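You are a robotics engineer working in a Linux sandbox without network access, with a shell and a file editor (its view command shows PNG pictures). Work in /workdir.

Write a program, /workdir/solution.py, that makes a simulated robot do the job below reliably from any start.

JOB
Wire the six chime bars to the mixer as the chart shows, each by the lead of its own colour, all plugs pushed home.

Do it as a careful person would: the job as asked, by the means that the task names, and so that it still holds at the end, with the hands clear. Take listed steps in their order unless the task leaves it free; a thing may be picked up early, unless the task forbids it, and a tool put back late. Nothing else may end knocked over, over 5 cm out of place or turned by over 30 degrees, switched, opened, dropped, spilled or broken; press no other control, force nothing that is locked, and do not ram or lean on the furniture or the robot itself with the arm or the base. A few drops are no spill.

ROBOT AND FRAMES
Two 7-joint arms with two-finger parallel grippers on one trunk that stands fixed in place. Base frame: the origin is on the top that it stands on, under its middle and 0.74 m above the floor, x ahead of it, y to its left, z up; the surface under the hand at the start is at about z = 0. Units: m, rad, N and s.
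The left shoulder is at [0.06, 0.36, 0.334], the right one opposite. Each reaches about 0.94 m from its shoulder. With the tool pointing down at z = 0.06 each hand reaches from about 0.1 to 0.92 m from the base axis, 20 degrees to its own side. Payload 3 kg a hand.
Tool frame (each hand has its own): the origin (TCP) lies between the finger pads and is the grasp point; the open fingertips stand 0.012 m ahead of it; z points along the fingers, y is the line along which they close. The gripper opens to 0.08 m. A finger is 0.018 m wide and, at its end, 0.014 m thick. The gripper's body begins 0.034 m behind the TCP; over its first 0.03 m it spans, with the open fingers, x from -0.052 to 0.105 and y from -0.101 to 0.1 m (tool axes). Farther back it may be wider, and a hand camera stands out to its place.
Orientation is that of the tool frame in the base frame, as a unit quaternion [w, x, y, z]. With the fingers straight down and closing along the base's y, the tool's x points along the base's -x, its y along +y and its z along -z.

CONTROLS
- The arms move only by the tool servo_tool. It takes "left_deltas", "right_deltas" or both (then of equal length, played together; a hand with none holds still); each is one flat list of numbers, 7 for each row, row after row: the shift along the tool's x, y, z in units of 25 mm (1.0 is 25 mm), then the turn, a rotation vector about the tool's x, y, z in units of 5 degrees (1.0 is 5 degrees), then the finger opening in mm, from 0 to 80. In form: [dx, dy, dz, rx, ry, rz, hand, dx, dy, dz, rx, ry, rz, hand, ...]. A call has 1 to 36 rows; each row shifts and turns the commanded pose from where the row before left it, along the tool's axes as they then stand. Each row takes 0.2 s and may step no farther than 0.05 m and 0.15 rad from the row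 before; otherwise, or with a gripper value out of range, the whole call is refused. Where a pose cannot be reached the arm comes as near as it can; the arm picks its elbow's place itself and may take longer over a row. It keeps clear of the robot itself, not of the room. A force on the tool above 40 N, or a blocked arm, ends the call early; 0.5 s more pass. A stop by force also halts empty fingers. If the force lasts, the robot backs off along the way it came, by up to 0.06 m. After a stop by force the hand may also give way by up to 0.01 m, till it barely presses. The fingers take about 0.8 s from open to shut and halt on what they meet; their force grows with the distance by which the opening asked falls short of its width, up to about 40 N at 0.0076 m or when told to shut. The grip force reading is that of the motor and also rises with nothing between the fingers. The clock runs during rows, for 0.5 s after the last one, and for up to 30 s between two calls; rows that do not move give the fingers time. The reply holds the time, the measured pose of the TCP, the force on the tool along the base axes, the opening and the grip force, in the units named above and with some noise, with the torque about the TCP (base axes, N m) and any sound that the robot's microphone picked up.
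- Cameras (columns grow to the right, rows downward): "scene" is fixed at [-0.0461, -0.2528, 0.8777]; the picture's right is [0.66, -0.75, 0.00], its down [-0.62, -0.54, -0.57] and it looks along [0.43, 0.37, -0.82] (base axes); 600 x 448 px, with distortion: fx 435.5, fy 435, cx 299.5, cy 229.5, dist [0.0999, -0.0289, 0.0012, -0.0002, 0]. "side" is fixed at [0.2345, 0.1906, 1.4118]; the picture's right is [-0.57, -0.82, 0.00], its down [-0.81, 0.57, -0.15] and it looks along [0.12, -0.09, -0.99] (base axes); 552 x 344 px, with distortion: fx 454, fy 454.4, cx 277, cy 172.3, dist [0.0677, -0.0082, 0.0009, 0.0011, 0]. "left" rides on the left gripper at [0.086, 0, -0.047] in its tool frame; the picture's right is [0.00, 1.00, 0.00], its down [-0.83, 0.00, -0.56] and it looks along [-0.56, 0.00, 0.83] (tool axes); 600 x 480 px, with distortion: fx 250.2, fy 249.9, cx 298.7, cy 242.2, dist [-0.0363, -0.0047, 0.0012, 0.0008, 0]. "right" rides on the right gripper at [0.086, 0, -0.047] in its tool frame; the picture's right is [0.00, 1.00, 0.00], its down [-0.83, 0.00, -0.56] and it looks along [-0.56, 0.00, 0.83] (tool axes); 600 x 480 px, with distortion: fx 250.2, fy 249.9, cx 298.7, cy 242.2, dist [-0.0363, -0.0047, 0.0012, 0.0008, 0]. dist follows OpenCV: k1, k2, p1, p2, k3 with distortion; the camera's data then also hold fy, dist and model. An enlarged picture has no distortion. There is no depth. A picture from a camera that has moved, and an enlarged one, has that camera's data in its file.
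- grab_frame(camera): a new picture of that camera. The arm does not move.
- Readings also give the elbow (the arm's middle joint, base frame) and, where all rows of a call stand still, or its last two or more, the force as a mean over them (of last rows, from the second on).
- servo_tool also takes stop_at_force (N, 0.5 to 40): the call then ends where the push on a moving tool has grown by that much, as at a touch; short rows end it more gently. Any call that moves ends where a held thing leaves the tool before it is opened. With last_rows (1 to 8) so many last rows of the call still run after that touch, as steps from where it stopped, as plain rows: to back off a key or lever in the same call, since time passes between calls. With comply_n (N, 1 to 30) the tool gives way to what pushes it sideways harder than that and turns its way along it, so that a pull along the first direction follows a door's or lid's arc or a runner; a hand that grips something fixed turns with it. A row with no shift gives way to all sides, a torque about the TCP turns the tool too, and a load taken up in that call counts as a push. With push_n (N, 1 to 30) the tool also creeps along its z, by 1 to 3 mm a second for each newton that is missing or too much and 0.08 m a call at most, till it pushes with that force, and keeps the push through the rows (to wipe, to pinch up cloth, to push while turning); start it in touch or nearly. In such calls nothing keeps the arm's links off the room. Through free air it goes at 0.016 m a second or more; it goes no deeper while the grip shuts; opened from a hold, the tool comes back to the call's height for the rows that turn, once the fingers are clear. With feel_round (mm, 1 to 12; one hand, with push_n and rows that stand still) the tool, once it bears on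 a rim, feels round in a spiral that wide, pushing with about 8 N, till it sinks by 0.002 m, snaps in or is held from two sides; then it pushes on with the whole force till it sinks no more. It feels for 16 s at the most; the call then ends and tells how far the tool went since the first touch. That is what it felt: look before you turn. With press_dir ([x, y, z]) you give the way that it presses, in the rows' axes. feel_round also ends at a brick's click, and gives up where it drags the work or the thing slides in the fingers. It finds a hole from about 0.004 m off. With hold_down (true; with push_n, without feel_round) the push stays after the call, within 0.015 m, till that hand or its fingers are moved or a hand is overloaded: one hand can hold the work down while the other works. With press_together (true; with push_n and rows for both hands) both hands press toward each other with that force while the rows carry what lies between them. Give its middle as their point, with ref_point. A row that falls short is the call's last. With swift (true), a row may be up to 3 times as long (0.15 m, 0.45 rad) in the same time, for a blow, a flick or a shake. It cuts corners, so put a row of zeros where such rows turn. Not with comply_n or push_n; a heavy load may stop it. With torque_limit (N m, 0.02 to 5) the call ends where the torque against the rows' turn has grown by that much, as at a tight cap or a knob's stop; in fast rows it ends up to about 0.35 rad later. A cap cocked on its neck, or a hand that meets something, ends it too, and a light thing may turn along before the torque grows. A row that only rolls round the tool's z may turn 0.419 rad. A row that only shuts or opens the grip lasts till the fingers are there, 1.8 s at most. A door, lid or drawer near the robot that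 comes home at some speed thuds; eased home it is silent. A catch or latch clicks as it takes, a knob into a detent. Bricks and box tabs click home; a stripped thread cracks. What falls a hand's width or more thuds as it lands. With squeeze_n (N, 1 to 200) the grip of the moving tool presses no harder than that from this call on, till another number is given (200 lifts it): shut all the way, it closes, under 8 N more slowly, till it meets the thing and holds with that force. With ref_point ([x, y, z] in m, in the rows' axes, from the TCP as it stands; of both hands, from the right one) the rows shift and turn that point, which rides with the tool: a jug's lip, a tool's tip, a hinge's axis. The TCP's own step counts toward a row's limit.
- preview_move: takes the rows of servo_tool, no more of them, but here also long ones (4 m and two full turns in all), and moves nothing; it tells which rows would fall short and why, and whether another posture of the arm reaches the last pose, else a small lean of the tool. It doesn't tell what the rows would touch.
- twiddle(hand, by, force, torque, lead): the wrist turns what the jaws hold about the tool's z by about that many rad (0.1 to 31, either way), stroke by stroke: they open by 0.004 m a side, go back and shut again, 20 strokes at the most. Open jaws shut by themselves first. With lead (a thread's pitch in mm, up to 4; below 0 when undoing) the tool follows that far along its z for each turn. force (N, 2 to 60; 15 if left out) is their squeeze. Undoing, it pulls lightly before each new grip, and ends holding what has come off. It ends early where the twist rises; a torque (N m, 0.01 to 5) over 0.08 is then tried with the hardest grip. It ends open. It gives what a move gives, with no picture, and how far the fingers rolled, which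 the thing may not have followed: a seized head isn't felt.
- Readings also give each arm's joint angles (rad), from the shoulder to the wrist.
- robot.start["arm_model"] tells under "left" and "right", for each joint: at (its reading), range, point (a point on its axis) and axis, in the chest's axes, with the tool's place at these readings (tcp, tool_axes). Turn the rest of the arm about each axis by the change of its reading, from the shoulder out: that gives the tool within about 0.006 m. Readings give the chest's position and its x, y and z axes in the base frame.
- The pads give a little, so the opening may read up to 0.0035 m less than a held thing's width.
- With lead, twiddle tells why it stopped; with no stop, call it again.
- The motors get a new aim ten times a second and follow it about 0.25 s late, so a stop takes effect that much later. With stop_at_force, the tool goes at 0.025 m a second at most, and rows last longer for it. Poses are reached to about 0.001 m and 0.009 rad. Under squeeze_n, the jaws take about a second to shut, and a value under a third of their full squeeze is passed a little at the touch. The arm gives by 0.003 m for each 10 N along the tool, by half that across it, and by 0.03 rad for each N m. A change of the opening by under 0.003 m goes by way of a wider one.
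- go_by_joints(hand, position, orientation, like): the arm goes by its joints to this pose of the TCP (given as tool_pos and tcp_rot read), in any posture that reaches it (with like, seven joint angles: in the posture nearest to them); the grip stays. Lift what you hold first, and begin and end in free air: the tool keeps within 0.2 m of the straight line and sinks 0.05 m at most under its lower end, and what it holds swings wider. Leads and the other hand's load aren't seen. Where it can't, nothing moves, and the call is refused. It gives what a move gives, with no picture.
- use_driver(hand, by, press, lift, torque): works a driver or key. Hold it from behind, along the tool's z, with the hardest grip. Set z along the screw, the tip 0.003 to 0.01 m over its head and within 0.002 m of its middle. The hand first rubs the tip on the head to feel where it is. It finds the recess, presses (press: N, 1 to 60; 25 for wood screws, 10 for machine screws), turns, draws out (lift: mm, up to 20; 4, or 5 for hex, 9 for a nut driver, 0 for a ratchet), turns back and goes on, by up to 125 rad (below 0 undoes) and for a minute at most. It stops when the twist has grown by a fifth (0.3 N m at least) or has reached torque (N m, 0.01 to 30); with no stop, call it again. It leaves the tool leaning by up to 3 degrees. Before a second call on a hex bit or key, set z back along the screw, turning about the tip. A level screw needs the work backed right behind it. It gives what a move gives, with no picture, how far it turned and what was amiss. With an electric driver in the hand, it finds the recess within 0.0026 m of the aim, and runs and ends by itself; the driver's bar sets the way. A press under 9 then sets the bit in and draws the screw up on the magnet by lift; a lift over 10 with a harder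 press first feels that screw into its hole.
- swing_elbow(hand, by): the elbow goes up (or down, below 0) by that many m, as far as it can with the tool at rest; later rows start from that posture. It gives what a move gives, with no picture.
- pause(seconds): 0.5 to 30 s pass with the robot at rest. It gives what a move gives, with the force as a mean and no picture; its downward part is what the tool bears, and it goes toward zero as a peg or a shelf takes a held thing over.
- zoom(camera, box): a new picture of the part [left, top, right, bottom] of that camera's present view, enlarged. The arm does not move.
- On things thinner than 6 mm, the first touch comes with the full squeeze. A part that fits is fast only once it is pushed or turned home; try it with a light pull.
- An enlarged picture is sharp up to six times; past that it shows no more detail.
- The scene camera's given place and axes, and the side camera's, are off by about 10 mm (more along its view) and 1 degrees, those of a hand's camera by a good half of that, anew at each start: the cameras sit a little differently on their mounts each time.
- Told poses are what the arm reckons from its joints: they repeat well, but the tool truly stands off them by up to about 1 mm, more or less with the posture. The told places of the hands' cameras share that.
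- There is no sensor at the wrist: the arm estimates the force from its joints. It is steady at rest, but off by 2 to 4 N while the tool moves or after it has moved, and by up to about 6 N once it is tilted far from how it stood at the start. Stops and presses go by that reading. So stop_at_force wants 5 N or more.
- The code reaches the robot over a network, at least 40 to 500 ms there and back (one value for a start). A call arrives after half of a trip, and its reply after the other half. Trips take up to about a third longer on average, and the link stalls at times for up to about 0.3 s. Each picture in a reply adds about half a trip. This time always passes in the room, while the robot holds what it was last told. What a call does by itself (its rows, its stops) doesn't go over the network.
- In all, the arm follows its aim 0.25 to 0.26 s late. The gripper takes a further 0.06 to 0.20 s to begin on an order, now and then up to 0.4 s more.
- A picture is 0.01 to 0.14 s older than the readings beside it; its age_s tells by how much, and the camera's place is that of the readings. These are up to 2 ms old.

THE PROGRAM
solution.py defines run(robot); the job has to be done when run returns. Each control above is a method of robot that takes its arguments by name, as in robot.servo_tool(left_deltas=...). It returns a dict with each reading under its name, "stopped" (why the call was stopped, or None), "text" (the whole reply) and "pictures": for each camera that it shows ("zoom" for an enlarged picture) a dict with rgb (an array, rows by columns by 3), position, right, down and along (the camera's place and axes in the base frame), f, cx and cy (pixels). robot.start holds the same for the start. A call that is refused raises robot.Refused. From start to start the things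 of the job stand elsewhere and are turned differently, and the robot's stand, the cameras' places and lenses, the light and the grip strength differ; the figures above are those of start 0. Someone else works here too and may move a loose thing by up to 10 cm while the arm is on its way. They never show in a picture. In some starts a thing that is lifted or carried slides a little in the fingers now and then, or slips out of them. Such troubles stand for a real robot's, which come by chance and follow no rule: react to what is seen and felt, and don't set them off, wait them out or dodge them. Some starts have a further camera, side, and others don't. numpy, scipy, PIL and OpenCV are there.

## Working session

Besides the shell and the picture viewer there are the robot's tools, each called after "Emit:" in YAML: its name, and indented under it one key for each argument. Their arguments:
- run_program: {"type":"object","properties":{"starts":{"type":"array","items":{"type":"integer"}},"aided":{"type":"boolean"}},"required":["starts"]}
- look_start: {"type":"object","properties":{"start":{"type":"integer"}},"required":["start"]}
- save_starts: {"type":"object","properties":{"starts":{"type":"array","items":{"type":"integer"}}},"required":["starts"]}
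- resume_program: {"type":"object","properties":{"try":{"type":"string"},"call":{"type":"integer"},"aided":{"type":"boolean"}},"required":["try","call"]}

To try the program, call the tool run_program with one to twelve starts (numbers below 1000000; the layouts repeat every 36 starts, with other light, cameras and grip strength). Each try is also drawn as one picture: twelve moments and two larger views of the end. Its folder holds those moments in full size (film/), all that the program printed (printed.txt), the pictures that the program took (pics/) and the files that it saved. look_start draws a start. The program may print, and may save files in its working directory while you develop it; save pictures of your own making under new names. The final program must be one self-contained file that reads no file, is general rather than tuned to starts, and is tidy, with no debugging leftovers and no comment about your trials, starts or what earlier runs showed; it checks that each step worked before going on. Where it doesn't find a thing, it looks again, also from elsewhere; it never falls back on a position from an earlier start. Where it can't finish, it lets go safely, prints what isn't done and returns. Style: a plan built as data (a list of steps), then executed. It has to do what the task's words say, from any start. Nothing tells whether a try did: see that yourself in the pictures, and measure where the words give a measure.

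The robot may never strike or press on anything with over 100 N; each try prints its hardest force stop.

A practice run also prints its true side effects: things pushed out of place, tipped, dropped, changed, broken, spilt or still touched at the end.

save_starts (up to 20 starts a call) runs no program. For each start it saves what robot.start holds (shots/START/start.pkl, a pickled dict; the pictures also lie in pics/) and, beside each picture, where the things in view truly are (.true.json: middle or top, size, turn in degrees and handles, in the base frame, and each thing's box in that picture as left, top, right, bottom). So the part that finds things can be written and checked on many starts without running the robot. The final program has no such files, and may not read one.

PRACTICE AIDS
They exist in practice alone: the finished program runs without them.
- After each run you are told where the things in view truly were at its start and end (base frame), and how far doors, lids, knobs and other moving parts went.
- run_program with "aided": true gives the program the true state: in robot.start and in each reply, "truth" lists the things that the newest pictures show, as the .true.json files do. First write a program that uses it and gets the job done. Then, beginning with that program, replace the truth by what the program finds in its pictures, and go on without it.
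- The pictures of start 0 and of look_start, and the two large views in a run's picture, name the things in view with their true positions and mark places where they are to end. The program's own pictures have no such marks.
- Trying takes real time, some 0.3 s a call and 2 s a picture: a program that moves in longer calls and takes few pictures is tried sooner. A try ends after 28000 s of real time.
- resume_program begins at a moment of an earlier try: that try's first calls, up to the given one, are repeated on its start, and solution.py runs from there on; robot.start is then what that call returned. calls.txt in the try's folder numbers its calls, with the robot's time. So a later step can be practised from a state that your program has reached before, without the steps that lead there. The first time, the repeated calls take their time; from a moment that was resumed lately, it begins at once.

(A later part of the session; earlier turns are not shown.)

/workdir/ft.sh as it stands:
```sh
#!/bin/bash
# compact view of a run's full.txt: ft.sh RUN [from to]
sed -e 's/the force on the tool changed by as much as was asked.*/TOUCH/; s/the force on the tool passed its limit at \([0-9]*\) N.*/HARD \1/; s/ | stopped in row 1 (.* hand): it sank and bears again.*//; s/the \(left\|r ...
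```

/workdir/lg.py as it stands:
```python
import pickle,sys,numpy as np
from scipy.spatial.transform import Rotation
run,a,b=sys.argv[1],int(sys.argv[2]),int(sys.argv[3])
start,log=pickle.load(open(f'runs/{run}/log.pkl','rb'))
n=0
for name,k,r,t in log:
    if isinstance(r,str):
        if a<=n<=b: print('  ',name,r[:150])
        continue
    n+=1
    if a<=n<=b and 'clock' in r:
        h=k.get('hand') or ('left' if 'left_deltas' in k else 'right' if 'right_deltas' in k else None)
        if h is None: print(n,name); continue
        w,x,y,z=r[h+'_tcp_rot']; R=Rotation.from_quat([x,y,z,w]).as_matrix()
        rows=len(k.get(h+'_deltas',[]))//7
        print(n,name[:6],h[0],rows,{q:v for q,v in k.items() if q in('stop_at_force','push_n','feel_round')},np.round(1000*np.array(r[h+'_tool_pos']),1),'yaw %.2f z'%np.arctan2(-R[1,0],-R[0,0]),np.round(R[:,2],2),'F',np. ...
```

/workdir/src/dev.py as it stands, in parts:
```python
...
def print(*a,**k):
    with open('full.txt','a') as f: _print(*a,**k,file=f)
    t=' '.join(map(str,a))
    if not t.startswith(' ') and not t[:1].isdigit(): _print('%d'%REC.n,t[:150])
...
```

View /workdir/view/a.png

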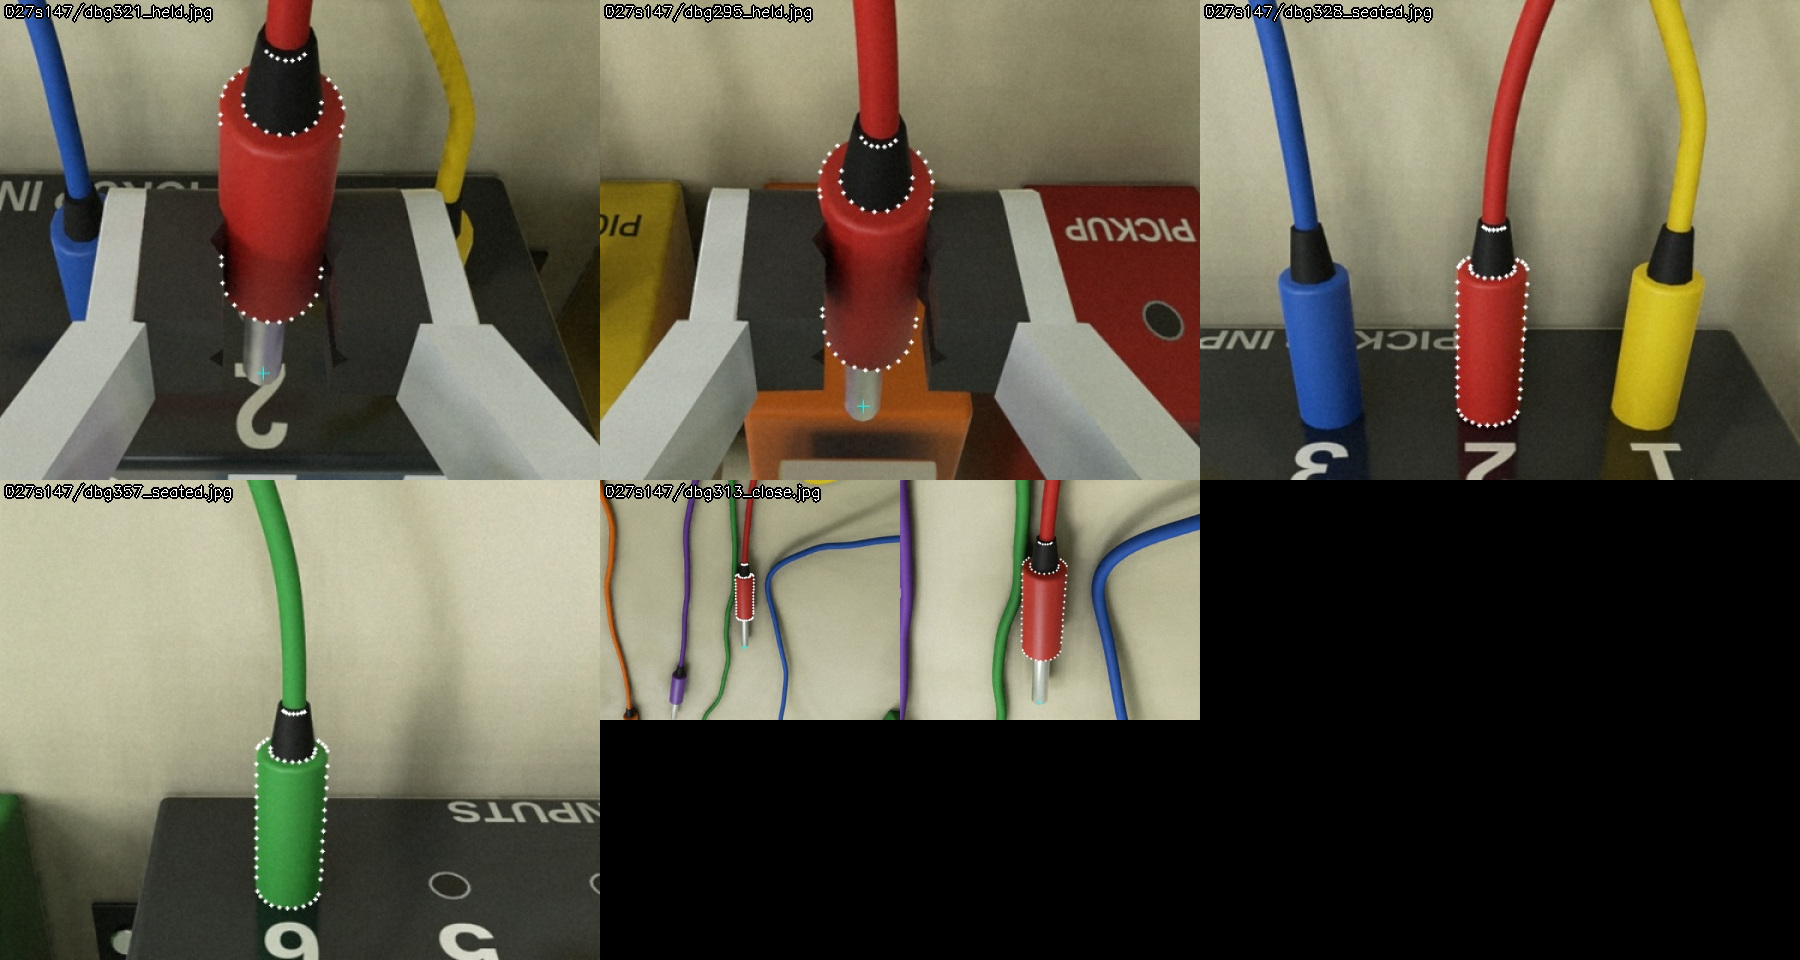

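```bash
cd /workdir; for r in runs/027_*; do echo $r; grep -A1 ' held ' $r/full.txt | grep -v '^--' | python3 -c "
import sys,re
L=sys.stdin.read().split('\n')
for a,b in zip(L,L[1:]):
    if ' held ' in a and 'was' in b and 'score' in a:
        x=[float(t) for t in re.search(r'\[(.*?)\]',a).group(1).split()]; y=[float(t) for t in re.search(r'\[(.*?)\]',b).group(1).split()]
        ax=[float(t) for t in re.findall(r'\[(.*?)\]',a)[1].split()]
        if abs(x[0]-y[0])>3 or abs(x[2]-y[2])>3 or abs(ax[2])>0.1: print(a,b)
"; grep -v '^ \|^[0-9]' $r/full.txt | grep -v 'real time\|All six'; done
```

```text
runs/027_start144
plug into the red bar: the left hand didn't get down to the table
move a plug of the yellow lead: the fingers didn't get down beside the yellow plug
plug into input 1: the fingers didn't get down beside the yellow plug
plug into input 6: the plug was held back on its way
runs/027_start145
drag the green cable: the fingers didn't get the green cable
runs/027_start147
  321 held red [ 6.6 -0.5 11.6] [-1.     0.002 -0.012] score 0.82    was [-5.1 -0.   9.5] scores 0.13 0.82 width 0.0127
plug into input 5: the plug was held back on its way
runs/027_start151
  299 held red [-16.    0.2  11.4] [-0.998 -0.003 -0.058] score 0.89    was [-12.3   0.    9.8] scores 0.69 0.89 width 0.0125
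plug into the green bar: the left hand didn't get over the green plug
runs/027_start152
move a plug of the blue lead: the fingers didn't get down beside the blue plug
plug into input 3: the fingers didn't get down beside the blue plug
plug into input 3: the fingers didn't get down beside the blue plug
plug into input 4: the left hand didn't get to [0.32 0.36 0.17]
runs/027_start156
runs/027_start157
move a plug of the red lead: the plug was held back on its way
runs/027_start160
  537 held purple [-4.8  0.6  9.6] [-0.993  0.001  0.117] score 0.96    was [-5.4  0.   8.8] scores 0.96 0.96 width 0.0126
plug into input 2: the right hand didn't get over the red plug
runs/027_start164
move a plug of the purple lead: the plug was held back on its way
move a plug of the purple lead: the plug was held back on its way
move a plug of the purple lead: the plug was held back on its way
runs/027_start170
plug into the green bar: the left hand didn't get over the green plug
runs/027_start174
plug into the purple bar: no room for the fingers at the purple plug
runs/027_start177
```

```bash
cd /workdir; cat src/a_head.py src/c_arm.py
```

```text
"""Wire six chime bars to the mixer as the chart shows, each by the lead of its own colour.

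The hand cameras find the row of bars, calibrate themselves on the mixer and read the chart.
Leads that lie too near the row for the hand are raked out; then each plug is picked up,
measured in the fingers, pushed into its socket and checked.
"""
from contextlib import contextmanager, suppress
from dataclasses import dataclass, replace
from itertools import islice, product

import cv2
import numpy as np
from scipy import ndimage
from scipy.optimize import least_squares, linear_sum_assignment
from scipy.spatial.transform import Rotation

HANDS = ("left", "right")
OTHER, SIDE = {"left": "right", "right": "left"}, {"left": 1, "right": -1}
COLOURS = ("red", "orange", "yellow", "green", "blue", "purple")
HUES = np.array([9.0, 27.0, 50.0, 115.0, 223.0, 272.0])
SATURATIONS = np.array([0.48, 0.56, 0.52, 0.30, 0.28, 0.23])
UP = np.array([0.0, 0.0, 1.0])

# The row, in its own frame: u into the sockets, v to the left, z up from the table.
SOCKET_Z, SOCKET_RING = 0.035, 0.0042
INPUT_V = (2.5 - np.arange(6)) * 0.035
BAR_V = np.array([0.32, 0.25, 0.18, -0.18, -0.25, -0.32])
BAR_HALF, MIXER_HALF, ROW_HALF = 0.023, 0.1175, 0.343
ROW_TOP, ROW_DEPTH, MIXER_DEPTH = 0.064, 0.18, 0.097
WALL_U, WALL_V = 0.33, 0.85
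LAMP_U, LAMP_RADIUS = 0.0508, 0.0037

# A lead.
BARREL_LENGTH, BARREL_RADIUS = 0.035, 0.007
PIN_LENGTH, RELIEF_LENGTH, RELIEF_RADIUS = 0.030, 0.009, 0.0044
CABLE_LENGTH, CABLE_RADIUS = 0.41, 0.0023
STAND_OFF = PIN_LENGTH + 0.025
CARRY_HEIGHT = 0.092

# The hand, in its tool frame.
CAMERA_AT = np.array([0.086, 0.0, -0.0465])
CAMERA_AXES = np.array([[0.0, 1.0, 0.0], [-0.827, 0.0, -0.562], [-0.562, 0.0, 0.827]])
FINGERTIP, FINGER_HALF_WIDTH, FINGER_THICK = 0.012, 0.009, 0.014
WRIST_LENGTH = 0.21
HAND_BODY = np.array(
    [(x, y, z) for y in np.linspace(-0.101, 0.101, 27)
     for x, z in ((-0.033, -0.064), (-0.03, -0.048), (-0.026, -0.034), (0, -0.034), (0.026, -0.034), (0.03, -0.048), (0.033, -0.064))]
    + [(x, y, z) for y in np.linspace(-0.03, 0.03, 5)
       for x, z in ((-0.055, -0.065), (-0.055, -0.05), (-0.04, -0.05), (0.06, -0.04), (0.085, -0.034), (0.108, -0.04))])
HAND_OUTLINE = np.array([(x, y, -0.05) for x in (-0.033, 0.033) for y in np.linspace(-0.101, 0.101, 7)]
                        + [(x, y, -0.05) for x, half in ((0, 0.101), (-0.055, 0.03), (0.07, 0.03), (0.108, 0.03)) for y in (-half, half)])


class Setback(Exception):
    """A step did not work out."""


# ---------------------------------------------------------------- geometry

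def unit(v):
    return np.asarray(v, float) / np.linalg.norm(v)


def wrap(angle):
    return (angle + np.pi) % (2 * np.pi) - np.pi


def heading(yaw):
    return np.stack([np.cos(yaw), np.sin(yaw), 0.0 * yaw], -1)


def turn(vector):
    return Rotation.from_rotvec(np.reshape(vector, (-1, 3))).as_matrix().reshape(*np.shape(vector), 3)


def attitude(yaw, pitch=0.0):
    """Tool axes with the fingers down, the camera looking along yaw, the fingertips swung ahead by pitch."""
    return turn(np.multiply.outer(yaw, UP)) @ turn([0, -pitch, 0]) @ np.diag([-1.0, 1.0, -1.0])


def yaw_of(axes):
    return np.arctan2(-axes[..., 1, 0], -axes[..., 0, 0])


def raised(pose, height):
    return np.r_[pose[0][:2], height], pose[1]


def shifted(pose, shift):
    return pose[0] + shift, pose[1]


def placed(points, pose):
    """Points of the tool frame in the base frame, for one pose or for many."""
    return pose[0][..., None, :] + points @ np.swapaxes(pose[1], -1, -2)


def plane_points(origin, right, down, columns, rows, step):
    a = np.arange(columns[0], columns[1] + step / 2, step)
    b = np.arange(rows[0], rows[1] + step / 2, step)
    return np.asarray(origin) + a[None, :, None] * np.asarray(right) + b[:, None, None] * np.asarray(down)


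@dataclass
class Row:
    """Where the row stands: the middle of the mixer's front, and the way the sockets lead."""
    x: float
    y: float
    yaw: float

    @property
    def axes(self):
        return turn([0, 0, self.yaw])

    def to_base(self, u, v, z):
        return np.stack(np.broadcast_arrays(u, v, z), -1) @ self.axes.T + [self.x, self.y, 0]

    def to_row(self, points):
        return (np.asarray(points) - [self.x, self.y, 0]) @ self.axes


# ---------------------------------------------------------------- arms

class Chain:
    """Kinematics of one arm."""

    def __init__(self, model, chest_at, chest_axes):
        frame = np.array(chest_axes, float).T
        self.rest = np.array(model["at"], float)
        self.low, self.high = np.array(model["range"], float).T
        self.points = np.array(model["point"]) @ frame.T + chest_at
        self.spins = np.array([unit(a) for a in model["axis"]]) @ frame.T
        self.tcp = frame @ model["tcp"] + chest_at
        self.tool = frame @ np.array(model["tool_axes"], float).T

    def forward(self, joints):
        """Tool position and axes, and a point and the direction of each joint's axis."""
        steps = Rotation.from_rotvec(self.spins * (joints - self.rest)[:, None]).as_matrix()
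        axes, shift, points, spins = np.eye(3), np.zeros(3), [], []
        for point, spin, step in zip(self.points, self.spins, steps):
            points.append(axes @ point + shift)
            spins.append(axes @ spin)
            shift = shift + axes @ (point - step @ point)
            axes = axes @ step
        return axes @ self.tcp + shift, axes @ self.tool, np.array(points), np.array(spins)

    def solve(self, position, axes, margin=0.05):
        """Joint angles with the elbow up that reach a pose clear of their limits; or None."""
        offset = position - self.points[0]
        azimuth = np.arctan2(offset[1], offset[0])
        sign = np.sign(self.spins[0, 2])
        twist = sign * (azimuth - yaw_of(axes))
        middle = (self.low[6] + self.high[6]) / 2
        liked = np.array([sign * azimuth, 0.0, 0.0, 2.2, 0.0, 1.0, middle + wrap(twist - middle)])
        low, high = self.low + margin, self.high - margin
        joints = np.clip(liked, low, high)
        for count in range(60):
            at, now, points, spins = self.forward(joints)
            error = np.r_[position - at, 0.3 * Rotation.from_matrix(axes @ now.T).as_rotvec()]
            if np.abs(error).max() < 3e-4:
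                return joints if abs(joints[2]) < 1.3 and abs(joints[4]) < 2.0 else None
            jacobian = np.r_[np.cross(spins, at - points).T, 0.3 * spins.T]
            weight = np.array([1.0, 1.0, 0.3, 1.0, 1.0, 1.0, 1.0])
            for _ in range(2):
                step = weight * (jacobian.T @ np.linalg.solve(jacobian * weight @ jacobian.T + 1e-4 * np.eye(6), error))
                weight = np.where(((joints <= low) & (step < 0)) | ((joints >= high) & (step > 0)), 0.0, weight)
            joints = np.clip(joints + step * min(1.0, 0.4 / (np.abs(step).max() + 1e-12)), low, high)
        return None

    @staticmethod
    def tucked(swivel):
        """Joint angles that hold the hand high over the shoulder, with the first joint at swivel."""
        return np.array([swivel, -0.7, 0.0, 1.3, 0.0, 1.5, 0.0])

    def bearing(self, pose):
        """The wrist's distance and direction from the shoulder, and the tool's yaw against that direction."""
        x, y, _ = np.moveaxis(pose[0] - WRIST_LENGTH * pose[1][..., 2] - self.points[0], -1, 0)
        azimuth = np.arctan2(y, x)
        middle = -0.45 * np.sign(self.spins[0, 2]) * (self.low[6] + self.high[6]) / 2
        return np.hypot(x, y), azimuth, middle + wrap(yaw_of(pose[1]) - azimuth - middle)

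    def eased(self, pose):
        """The nearest pose that needs no swing of the elbow."""
        radius, azimuth, twist = self.bearing(pose)
        limits = np.sort(-np.sign(self.spins[0, 2]) * np.array([self.low[6] + 0.25, self.high[6] - 0.25]))
        outward = max(0.0, 0.31 - radius) if pose[0][2] < 0.3 else 0.0
        return pose[0] + outward * heading(azimuth), turn((np.clip(twist, *limits) - twist) * UP) @ pose[1]


class Rig:
    """The robot: its moves and its hand cameras."""

    def __init__(self, robot):
        self.robot, self.reading = robot, robot.start
        start = robot.start
        self.chain = {h: Chain(start["arm_model"][h], np.array(start["chest position"]), start["chest axes"])
                      for h in HANDS}
        self.lens = {h: start["pictures"][h] for h in HANDS}
        self.aim = {h: self.pose(h) for h in HANDS}
        self.opening = {h: min(80.0, 1000 * start[h + "_grip_width"]) for h in HANDS}
        self.mount = {h: np.zeros(6) for h in HANDS}
        self.gain = {h: white_gain(start["pictures"][h]["rgb"]) for h in HANDS}

    def pose(self, hand):
        w, x, y, z = self.reading[hand + "_tcp_rot"]
        return np.array(self.reading[hand + "_tool_pos"], float), Rotation.from_quat([x, y, z, w]).as_matrix()

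    def joints(self, hand):
        return np.array(self.reading[hand + "_joint angles"], float)

    def width(self, hand):
        return self.reading[hand + "_grip_width"]

    def force(self, hand):
        return np.array(self.reading[hand + "_wrist_force"], float)

    def rows(self, hand, way, stride, swing):
        at, axes = self.aim[hand]
        rows = []
        for goal, goal_axes in way:
            spin = Rotation.from_matrix(axes.T @ goal_axes).as_rotvec()
            count = max(1, int(np.ceil(max(np.linalg.norm(goal - at) / stride, np.linalg.norm(spin) / swing))))
            for _ in range(count):
                rows.append([*(axes.T @ (goal - at) / count / 0.025), *(np.degrees(spin / count) / 5), self.opening[hand]])
                axes = axes @ turn(spin / count)
            at = goal
        return rows

    def play(self, hand, rows, **options):
        for first in range(0, len(rows), 36):
            flat = [float(value) for row in rows[first:first + 36] for value in row]
            try:
                self.reading = self.robot.servo_tool(**{hand + "_deltas": flat}, **options)
            except self.robot.Refused as refusal:
                raise Setback(f"a move of the {hand} hand was refused: {refusal}")
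            if self.reading["stopped"]:
                self.aim[hand] = self.pose(hand)
                return False
        return True

    def move(self, hand, *way, stride=0.04, swing=0.13, opening=None, rest=0, **options):
        """Straight lines through the poses of way; tells whether the hand got to the last."""
        if opening is not None:
            self.opening[hand] = opening
        still = [[0] * 6 + [self.opening[hand]]] * rest
        if not self.play(hand, self.rows(hand, way, stride, swing) + still, **options):
            return False
        if way:
            self.aim[hand] = way[-1]
        (at, axes), (goal, goal_axes) = self.pose(hand), self.aim[hand]
        if np.linalg.norm(at - goal) > 0.008 or Rotation.from_matrix(axes.T @ goal_axes).magnitude() > 0.06:
            self.aim[hand] = at, axes
            return False
        return True

    def grip(self, hand, opening):
        self.move(hand, opening=opening, rest=1)

    def arc(self, hand, goal):
        """Poses that lead past the shoulder to a goal, with the wrist turning the way that its joint allows."""
        chain, (at, axes) = self.chain[hand], self.aim[hand]
        start, end = np.array(chain.bearing((at, axes))), np.array(chain.bearing(goal))
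        swing = end[1:].sum() - start[1:].sum()
        tilt = Rotation.from_matrix((turn(swing * UP) @ axes).T @ goal[1]).as_rotvec()
        way = []
        for t in np.linspace(0, 1, 2 + int(max(np.linalg.norm(goal[0] - at) / 0.07, abs(swing) / 0.3)))[1:-1]:
            pose = at + t * (goal[0] - at), turn(t * swing * UP) @ axes @ turn(t * tilt)
            radius, azimuth, _ = chain.bearing(pose)
            least, _, twist = start + t * (end - start)
            way.append((pose[0] + max(0.0, min(least, 0.3) - radius) * heading(azimuth),
                        turn((azimuth + twist - yaw_of(pose[1])) * UP) @ pose[1]))
        return way + [goal]

    def swing(self, hand, joints):
        """Goes through free air to a posture; tells whether the arm got there."""
        position, axes = self.chain[hand].forward(joints)[:2]
        x, y, z, w = Rotation.from_matrix(axes).as_quat()
        try:
            self.reading = self.robot.go_by_joints(hand=hand, position=position.tolist(),
                                                   orientation=[float(k) for k in (w, x, y, z)], like=joints.tolist())
        except self.robot.Refused:
            return False
        arrived = not self.reading["stopped"] and np.linalg.norm(self.pose(hand)[0] - position) < 0.008
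        self.aim[hand] = (position, axes) if arrived else self.pose(hand)
        return arrived

    def settle(self, seconds=0.5):
        self.reading = self.robot.pause(seconds=seconds)

    def look(self, hand):
        return View(self.robot.grab_frame(camera=hand)["pictures"][hand], hand, self.mount[hand])

    def camera(self, hand, pose=None):
        """What the hand's camera would see from a pose, without taking a picture."""
        at, axes = pose or self.pose(hand)
        right, down, along = CAMERA_AXES @ axes.T
        told = dict(self.lens[hand], position=at + axes @ CAMERA_AT, right=right, down=down, along=along)
        return View(told, hand, self.mount[hand])

    def zoom(self, hand, points, margin=8):
        """An enlarged picture of the part of the hand's view that holds these points."""
        camera = self.camera(hand)
        size = np.array(camera.rgb.shape[1::-1])
        pixels = camera.project(np.reshape(points, (-1, 3)))
        low, high = np.clip(pixels.min(0) - margin, 0, size), np.clip(pixels.max(0) + margin, 0, size)
        half = size / 2 * np.clip(((high - low) / size).max(), 1 / 6, 0.98)
        middle = np.clip((low + high) / 2, half, size - half)
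        box = [int(round(k)) for k in (*(middle - half), *(middle + half))]
        return View(self.robot.zoom(camera=hand, box=box)["pictures"]["zoom"], hand, self.mount[hand])


def view_pose(target, distance, yaw, elevation, above=8.0):
    """Tool pose whose camera looks down at target by elevation degrees, and shows it clear of the fingers."""
    axes = attitude(yaw, np.radians(56 - elevation + above))
    sight = np.cos(np.radians(elevation)) * heading(yaw) - np.sin(np.radians(elevation)) * UP
    return target - distance * sight - axes @ CAMERA_AT, axes
```

```bash
cd /workdir; cat src/f_scene.py src/h_sort.py
```

```text
# ---------------------------------------------------------------- looking round

class Workplace:
    """What the robot knows of the table, and the ways in which it finds that out."""

    def __init__(self, robot):
        self.rig = Rig(robot)
        self.row = self.inputs = self.table = None
        self.hand = None
        self.sightings, self.seated = [], {}

    def raise_hands(self):
        for hand in HANDS:
            at, axes = self.rig.pose(hand)
            self.rig.move(hand, (np.r_[at[:2], max(at[2] + 0.03, 0.40)], axes))

    def find_row(self):
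        """Both hands look down from over the table; where the row isn't in view, they look from farther back."""
        rig = self.rig
        order = HANDS if rig.pose("left")[0][1] + rig.pose("right")[0][1] < 0 else HANDS[::-1]
        for x, y, z, pitch in ((0.36, 0.2, 0.42, -0.15), (0.34, 0.26, 0.55, 0.0), (0.40, 0.17, 0.5, -0.3)):
            for hand in order:
                rig.swing(hand, rig.chain[hand].solve(np.array([x, y * SIDE[hand], z]), attitude(0, pitch)))
            rig.settle()
            found = []
            for hand in HANDS:
                view = rig.look(hand)
                rig.gain[hand] = white_gain(view.rgb[:260])
                found.append((*search_row(view, rig.gain[hand]), hand))
            self.row, fit, hand = max(found, key=lambda f: f[1])
            if fit > 0.6 and self.sight_mixer(hand, 15) >= 4:
                return
        raise Setback("the row of bars wasn't found")

    def sight_mixer(self, hand, margin=8):
        """Refines the row's place and the cameras' mounts by one more picture; tells how many marks it added."""
        view = self.rig.zoom(hand, mixer_corners(self.row), margin)
        new = sight_marks(view, self.row)
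        while len(new) >= 4:
            row, mounts, errors = fit_cameras(self.sightings + new, self.row, self.rig.mount)
            if errors.max() < 3.5:
                self.row, self.rig.mount, self.sightings = row, mounts, self.sightings + new
                return len(new)
            new.pop(int(errors[len(self.sightings):].argmax()))
        return 0

    def overshoot(self, hand, joints):
        """How far the hand, in that posture, gets into the margin before the chart and the walls."""
        u, v, z = self.row.to_row(placed(HAND_OUTLINE, self.rig.chain[hand].forward(joints)[:2])).T
        limit = np.clip(0.10 + 0.35 * (z - 0.08), 0.10, WALL_U - 0.08)
        return max(0.0, (u - limit).max(), v.max() - WALL_V + 0.08)

    def swing_to(self, hand, goal):
        """Swings an arm to a posture, folding it up on the way where the walls ask for that."""
        now, chain = self.rig.joints(hand), self.rig.chain[hand]
        here, there = chain.tucked(now[0]), chain.tucked(goal[0])

        def cost(route):
            postures = np.concatenate([np.linspace(a, b, 9)[1:] for a, b in zip([now] + route, route)])
            return max(self.overshoot(hand, joints) for joints in postures) + 0.005 * len(route)

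        route = min([goal], [here, goal], [there, goal], [here, there, goal], key=cost)
        return all(self.rig.swing(hand, joints) for joints in route)

    def park(self, hand):
        """Holds an arm up high, out of the other's way."""
        rig, chain = self.rig, self.rig.chain[hand]
        goal = min((chain.tucked(swivel) for swivel in (0, 0.4, -0.4, 0.8, -0.8)), key=lambda joints: self.overshoot(hand, joints))
        if np.abs(rig.joints(hand) - goal).max() < 0.1:
            return
        self.rise(hand)
        if not self.swing_to(hand, goal):
            self.travel(hand, (self.row.to_base(-0.13, 0, 0.45), attitude(self.row.yaw)))
            if not self.swing_to(hand, goal):
                raise Setback(f"the {hand} arm couldn't be parked")

    def rise(self, hand, height=0.14):
        if self.rig.aim[hand][0][2] < height - 0.005:
            self.rig.move(hand, raised(self.rig.aim[hand], height))

    def travel(self, hand, pose):
        rig = self.rig
        easy = rig.chain[hand].eased(pose)
        joints = rig.chain[hand].solve(*easy)
        if joints is not None and self.swing_to(hand, joints) and np.allclose(easy[0], pose[0]) and np.allclose(easy[1], pose[1]):
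            return
        if not rig.move(hand, *rig.arc(hand, pose)):
            raise Setback(f"the {hand} hand didn't get to {np.round(pose[0], 2)}")

    def go(self, hand, pose):
        """Brings a hand to a pose in free air, with the other one out of its way."""
        if self.hand != hand:
            self.park(OTHER[hand])
            self.hand = hand
        self.rise(hand)
        self.travel(hand, pose)

    def calibrate(self, hand):
        """Looks at the mixer from several sides, until the camera's mount is known."""
        good = 0
        for distance, yaw, elevation in ((0.27, -0.65, 50), (0.25, 0.55, 45), (0.23, 0, 36), (0.28, -0.3, 42), (0.28, 0.3, 55)):
            pose = view_pose(self.row.to_base(0.02, 0, 0.045), distance, self.row.yaw + yaw * SIDE[hand], elevation)
            if self.rig.chain[hand].solve(*pose) is not None:
                self.go(hand, pose)
                self.rig.settle()
                good += self.sight_mixer(hand) >= 9
            if good == 3:
                return
        if good < 2:
            raise Setback(f"the {hand} camera couldn't be calibrated")

    def read_chart(self):
        for hand, yaw in ((self.hand, 0.0), (self.hand, 0.25), (OTHER[self.hand], -0.25)):
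            try:
                self.go(hand, view_pose(self.row.to_base(0.02, 0, 0.045), 0.23, self.row.yaw + yaw, 36))
                self.rig.settle()
                figures = mixer_figures(self.rig.zoom(hand, mixer_corners(self.row)), self.row)
                self.go(hand, view_pose(self.row.to_base(0.2, 0, 0.2), 0.42, self.row.yaw + yaw, 30, 12))
                self.rig.settle()
                view = self.rig.zoom(hand, chart_points(self.row, 0.02))
                self.inputs = read_chart(view, self.rig.gain[hand], self.row, figures)
                return
            except Setback as setback:
                print(setback)
        raise Setback("the chart couldn't be read")

    def survey(self, across=0.0, hand=None):
        """Maps the leads from high over the table."""
        hand, row = hand or self.hand, self.row
        poses = [view_pose(row.to_base(-0.17, across, 0), 0.43, row.yaw + yaw, 88, 14) for yaw in (0, np.pi)]
        poses = [pose for pose in poses if self.rig.chain[hand].solve(*pose) is not None]
        if not poses:
            raise Setback(f"the {hand} hand can't get over the table")
        self.go(hand, min(poses, key=lambda pose: abs(self.rig.chain[hand].solve(*pose)[6] - self.rig.joints(hand)[6])))
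        self.rig.settle()
        views = [self.rig.zoom(hand, row.to_base(*np.meshgrid([-0.37, 0.115], [across - 0.02 * side, across + 0.46 * side], [0])))
                 for side in (1, -1)]
        self.rig.gain[hand] = white_gain(np.stack([view.rgb for view in views]))
        self.table = Table(row, views, self.rig.gain[hand], self.seated.values(), (-0.46, 0.11), (-0.68, 0.68))
        return self.table


# ---------------------------------------------------------------- bringing plugs within reach

SHIFTS = np.arange(0.01, 0.25, 0.01)[:, None, None] * heading(np.arange(24) * np.pi / 12)


class Sorter(Workplace):
    """Rakes and drags leads to where their plugs can be taken."""

    def __init__(self, robot):
        super().__init__(robot)
        self.tried = {"rake": [], "drag": [], "grip": []}

    def choose(self, kind, options, suits=lambda option: True):
        """The best option that suits, with its hand and its whole cost; what was tried before at a spot counts against it."""
        ranked = []
        for option in options:
            for hand in [option.hand] if option.hand else HANDS:
                radius, _, twist = self.rig.chain[hand].bearing(option.pose)
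                repeats = sum(1.5 + 1.5 * (tried.hand == hand) for tried in self.tried[kind]
                              if np.linalg.norm(tried.pose[0] - option.pose[0]) < 0.012)
                strain = 12 * max(0, 0.3 - radius, radius - 0.74) + max(0, SIDE[hand] * twist - 2.0)
                ranked.append(replace(option, hand=hand, cost=option.cost + repeats + strain + 0.4 * (hand != self.hand)))
        return next((option for option in sorted(ranked, key=lambda option: option.cost)
                     if option.cost < 9 and within_reach(self.rig, option.hand, option.pose) and suits(option)), None)

    def set_down(self, hand, pose, beyond=0):
        """Lowers the fingertips to a pose near the table, or so many millimetres beyond it, or till they meet something."""
        rig = self.rig
        if not rig.move(hand, shifted(pose, 0.024 * UP), stride=0.025, rest=1):
            raise Setback(f"the {hand} hand didn't get down to the table")
        way = [shifted(pose, 0.001 * height * UP) for height in (6, 4, 2.5, *np.arange(1, -beyond - 0.5, -1))]
        if not rig.move(hand, *way, stride=0.005, stop_at_force=8) and np.linalg.norm((rig.pose(hand)[0] - pose[0])[:2]) > 0.004:
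            raise Setback(f"the {hand} hand was held off its place")

    def touch_table(self, hand, pose):
        """Sets the fingertips down just over the table, or over what they meet."""
        self.set_down(hand, pose, beyond=2)
        self.rig.move(hand, raised(pose, self.rig.pose(hand)[0][2] + 0.0009))

    def choose_stroke(self, plug, distance, by_cable=True):
        """The best way to push a plug, or its cable, that far from the row; or None."""
        reach, strokes = self.row.to_row(plug.centre)[0] - distance + BARREL_RADIUS, []
        for stroke in find_strokes(self.table, plug, self.table.others(plug)):
            edge = self.row.to_row(placed(finger_points(0.0)[::4], stroke.pose))[:, 0].min()
            if by_cable or not on_table(stroke.pose):
                length = np.clip(edge - reach, 0.012, 0.055 if on_table(stroke.pose) else 0.15)
                strokes.append(replace(stroke, shift=-length * self.row.axes[:, 0]))

        def suits(stroke):
            end = shifted(stroke.pose, stroke.shift)
            return within_reach(self.rig, stroke.hand, end) and all(
                self.rig.chain[stroke.hand].solve(*pose) is not None for pose in (stroke.pose, end, raised(stroke.pose, 0.14)))

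        return self.choose("rake", strokes, suits)

    def rake(self, stroke):
        """Makes a stroke with the shut fingers."""
        rig, hand = self.rig, stroke.hand
        self.tried["rake"].append(stroke)
        LOG('rake', stroke, self)
        self.go(hand, raised(stroke.pose, 0.14))
        rig.opening[hand] = 0
        rig.move(hand, raised(stroke.pose, 0.07), rest=2)
        (self.touch_table if on_table(stroke.pose) else self.set_down)(hand, stroke.pose)
        rig.move(hand, shifted(rig.aim[hand], stroke.shift), stride=0.006, stop_at_force=15)
        rig.move(hand, shifted(rig.aim[hand], 0.004 * (UP - unit(stroke.shift))), raised(rig.aim[hand], 0.14))

    def clear_strip(self):
        """Rakes the leads out of the strip before the row in which the hand has no room, keeping them apart."""
        made_way = []
        for _ in range(4 if self.seated else 36):
            for plug, need in rake_goals(self.row, self.survey().plugs):
                in_strip = strip_depth(self.row, plug) > 0.001
                if in_strip or (need > 0.012 and made_way.count(plug.colour) < 3):
                    stroke = self.choose_stroke(plug, need, by_cable=in_strip)
                    if stroke and (stroke.cost < 3 or not self.seated):
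                        made_way += [] if in_strip else [plug.colour]
                        self.rake(stroke)
                        break
            else:
                return

    def overstretch(self, colour, point, length, shifts):
        """Which of shifts would take a point of a lead, that length of cable from its far end, beyond a socket's tether."""
        beyond = np.zeros(shifts.shape[:-1], bool)
        for anchor in (plug.tail for plug in self.seated.values() if plug.colour == colour):
            beyond |= np.linalg.norm(point + shifts - anchor, axis=-1) > max(length - 0.04, np.linalg.norm(point - anchor))
        return beyond

    def choose_pull(self, prospect, plug, hands):
        """The best way to pinch a plug's cable and draw the plug to where one of hands can take it; or None."""
        table, cable, pulls = self.table, self.table.trace(plug), []
        for k in range(2, min(len(cable) - 2, 28)):
            pinches = find_pinches(table, Plug(plug.colour, cable[k], unit(cable[k - 2] - cable[k + 2])), table.others(plug))
            if not pinches:
                continue
            centres, yaws = trailing(plug, cable[:k + 1], [cable[k] + SHIFTS])
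            costs = (prospect.hardship(centres, yaws, hands) + 5 * np.linalg.norm(SHIFTS, axis=-1) + 0.05 * k
                     + 1.5 * np.maximum.accumulate(prospect.to_wired[table.cells(cable[k] + SHIFTS)] < 0.012)
                     + 99 * (np.linalg.norm(centres - plug.centre, axis=-1) < 0.03)
                     + 99 * self.overstretch(plug.colour, cable[k], CABLE_LENGTH - 0.01 * k, SHIFTS))
            for pinch in pinches:
                poses = shifted(pinch.pose, SHIFTS)
                for hand in HANDS:
                    room = np.minimum(reach_margin(self.rig, hand, poses), row_margin(self.row, poses) + 0.01)
                    open_costs = np.where(np.minimum.accumulate(room) > 0.002, costs, 99)
                    best = np.unravel_index(open_costs.argmin(), costs.shape)
                    pulls.append(replace(pinch, cost=pinch.cost + open_costs[best], hand=hand, shift=SHIFTS[best]))
        return self.choose("drag", pulls)

    def drag(self, pull, colour):
        """Pinches a cable and draws it along."""
        rig, hand = self.rig, pull.hand
        self.tried["drag"].append(pull)
        LOG('drag', pull, self)
        self.go(hand, raised(pull.pose, 0.14))
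        rig.opening[hand] = 1000 * pull.opening
        self.touch_table(hand, self.centre_on_cable(hand, pull.pose, colour))
        rig.move(hand, opening=0, rest=3)
        print('  pinch %.4f %.4f' % (rig.width(hand), rig.pose(hand)[0][2] - FINGERTIP))
        if not 0.0008 < rig.width(hand) < 0.006:
            raise Setback(f"the fingers didn't get the {COLOURS[colour]} cable")
        start = shifted(rig.aim[hand], 0.018 * UP)
        rig.move(hand, start, stride=0.01)
        rig.move(hand, shifted(start, pull.shift), stride=0.01, stop_at_force=12)
        rig.move(hand, shifted(rig.aim[hand], -0.01 * UP), stride=0.005, stop_at_force=8)
        self.slip_out(hand, (start[0] - rig.aim[hand][0]) * [1, 1, 0])

    def slip_out(self, hand, back):
        """Lets go of a cable, and goes some way back before rising, as the cable's bend would cling to a finger."""
        rig, back = self.rig, back * 0.035 / max(0.035, np.linalg.norm(back))
        rig.move(hand, opening=14, rest=2)
        rig.move(hand, shifted(rig.aim[hand], 0.6 * back), shifted(rig.aim[hand], back + 0.03 * UP), stride=0.006)
        self.rise(hand)

    def centre_on_cable(self, hand, pose, colour):
        """The pose, moved sideways to where a close look shows the cable."""
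        self.rig.move(hand, rest=2)
        stretch = Plug(colour, np.r_[pose[0][:2], CABLE_RADIUS], heading(yaw_of(pose[1])))
        view = self.rig.zoom(hand, stretch.corners(-0.03, 0.03, 0.03))
        aside = np.cross(UP, stretch.axis)
        points = plane_points(stretch.centre, aside, stretch.axis, (-0.015, 0.015), (-0.008, 0.008), 0.0005)
        share = (view.sample(points, paint_labels(view.rgb, self.rig.gain[hand]), cv2.INTER_NEAREST) == colour).mean(0)
        share = ndimage.gaussian_filter1d(share, 3)
        if share.max() < 0.4:
            raise Setback(f"the {COLOURS[colour]} cable isn't where it was seen")
        return shifted(pose, (0.0005 * share.argmax() - 0.015) * aside)
```

```bash
cd /workdir; grep -h 'limit at' runs/027_*/full.txt | cut -c1-200; for r in runs/027_*; do echo $r $(grep 'limit at' $r/full.txt | awk '{print $2}'); done; ./ft.sh 027_start170 355 364; ./py lg.py 027_start170 356 365; ./ft.sh 027_start151 347 356; ./py lg.py 027_start151 349 356;  ./ft.sh 027_start160 122 132; ./py lg.py 027_start160 125 132
```

```text
  # 459 821.9 servo_tool stopped in row 10 (left hand): the force on the tool passed its limit at 40 N (the readings are from after the stop); the commanded pose is now the measured one
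  # 468 891.5 servo_tool stopped in row 10 (left hand): the force on the tool passed its limit at 40 N (the readings are from after the stop); the commanded pose is now the measured one
runs/027_start144 459
runs/027_start145
runs/027_start147 468
runs/027_start151
runs/027_start152
runs/027_start156
runs/027_start157
runs/027_start160
runs/027_start164
runs/027_start170
runs/027_start174
runs/027_start177
356 t=638 plug the green bar left at [-201 -298    2] pitch -0.00 cost 0.5 [0 0]
  # 360 648.1 left hand out of reach, approached as far as the arm can: row 3 (row 3: the arm would meet the robot's body; short by 0.011 m and 0.0 rad)
plug into the green bar: the left hand didn't get over the green plug
  moves ['plug into the green bar 7.6', 'plug into input 6 6.3', 'move a plug of the green lead 10.0', 'drag the green cable 4.2', 'move a plug of the green lead 4.8', 'move a plug of the green lead 4
   go_by_joints REFUSED it found no way there; nothing moved
357 servo_ l 18 {} [ 258.8 -396.2  167.1] yaw -1.78 z [-0.  0. -1.] F [-1. -1.  0.] T [0.  0.  0.1] w 0.0205 
358 pause
360 servo_ l 5 {} [ 259.2 -396.5   81.2] yaw -1.76 z [-0.  0. -1.] F [-1.  0.  1.] T [-0.  0.  0.] w 0.0238 
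361 servo_ l 2 {} [ 259.4 -396.4   81.1] yaw -1.76 z [ 0.  0. -1.] F [-1.  0.  1.] T [-0.  0.  0.] w 0.0205 
362 servo_ l 4 {} [ 259.2 -396.3  109.5] yaw -1.76 z [-0.  0. -1.] F [ 0. -0.  1.] T [ 0.   0.1 -0. ] w 0.0205 
363 servo_ l 2 {} [ 259.3 -396.3  109.5] yaw -1.76 z [ 0.  0. -1.] F [ 0. -0.  1.] T [ 0.  0. -0.] w 0.0205 
364 servo_ l 3 {} [ 259.3 -396.3  109.5] yaw -1.76 z [ 0.  0. -1.] F [ 0. -1.  1.] T [-0.   0.1 -0. ] w 0.0205 
365 servo_ l 1 {} [ 259.7 -396.4  139.7] yaw -1.76 z [ 0.  0. -1.] F [-0. -1.  0.] T [-0.   0.   0.1] w 0.0205 
348 t=554 plug the green bar left at [-231 -232    4] pitch -0.00 cost 1.3 [0 0]
  # 352 563.9 left hand out of reach, approached as far as the arm can: row 1 (row 1: the arm would meet the robot's body; short by 0.029 m and 0.017 rad)
plug into the green bar: the left hand didn't get over the green plug
  moves ['plug into the green bar 8.1', 'plug into input 6 6.8', 'move a plug of the green lead 9.6', 'move a plug of the green lead 6.7', 'drag the green cable 3.0', 'move a plug of the green lead 3.
349 servo_ l 21 {} [138.7 100.  166.8] yaw -2.76 z [ 0.  0. -1.] F [-1.  2. -0.] T [-0.1 -0.  -0. ] w 0.0207 
350 pause
352 servo_ l 5 {} [138.6  99.8 164.4] yaw -2.76 z [ 0.  0. -1.] F [-1.  2. -0.] T [-0.2 -0.1  0.1] w 0.0238 
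353 servo_ l 2 {} [138.6  99.7 164.4] yaw -2.76 z [ 0.  0. -1.] F [-1.  2. -0.] T [-0.2 -0.1  0.1] w 0.0207 
354 servo_ l 3 {} [138.6  99.7 164.4] yaw -2.76 z [ 0.  0. -1.] F [-1.  2. -0.] T [-0.2 -0.1  0.1] w 0.0207 
355 servo_ l 2 {} [138.6  99.7 164.4] yaw -2.76 z [ 0.  0. -1.] F [-1.  2. -0.] T [-0.2 -0.1  0.1] w 0.0207 
356 servo_ l 3 {} [138.6  99.7 164.4] yaw -2.76 z [ 0.  0. -1.] F [-1.  2. -0.] T [-0.2 -0.1  0.1] w 0.0207 
  123 seated red [437.6 219.1  35. ] [ 1.    -0.005  0.   ] score 0.08
  seated [-4.3 -1.  -0. ]
  moves ['plug into the red bar 2.8', 'plug into input 2 2.6', 'move a plug of the red lead 5.2', 'move a plug of the red lead 3.8', 'move a plug of the red lead 3.2']
123 t=195 plug input 2 right at [-109 -301    2] pitch -0.00 cost 0.1 [0 0]
  # 128 203.9 right hand out of reach, approached as far as the arm can: row 1 (row 1: joint 4, 7 at its end (1 is at the shoulder); short by 0.032 m and 0.0 rad)
plug into input 2: the right hand didn't get over the red plug
125 servo_ r 22 {} [ 353.2 -401.8  167.5] yaw -2.06 z [-0.    0.01 -1.  ] F [-2. -0. -0.] T [-0.1 -0.2  0.1] w 0.021 
126 pause
128 servo_ r 5 {} [ 353.4 -401.6  167.6] yaw -2.06 z [-0.  0. -1.] F [-2.  0. -1.] T [-0.1 -0.2  0.1] w 0.024 
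129 servo_ r 2 {} [ 353.3 -401.6  167.5] yaw -2.06 z [-0.  0. -1.] F [-2.  0. -1.] T [-0.1 -0.2  0.1] w 0.021 
130 servo_ r 3 {} [ 353.3 -401.6  167.5] yaw -2.06 z [-0.  0. -1.] F [-2. -0. -1.] T [-0.1 -0.2  0.1] w 0.021 
131 servo_ r 2 {} [ 353.3 -401.6  167.5] yaw -2.06 z [-0.  0. -1.] F [-2. -0. -1.] T [-0.1 -0.2  0.1] w 0.021 
132 servo_ r 3 {} [ 353.4 -401.6  167.5] yaw -2.06 z [-0.  0. -1.] F [-2. -0. -0.] T [-0.1 -0.2  0.1] w 0.021 
```

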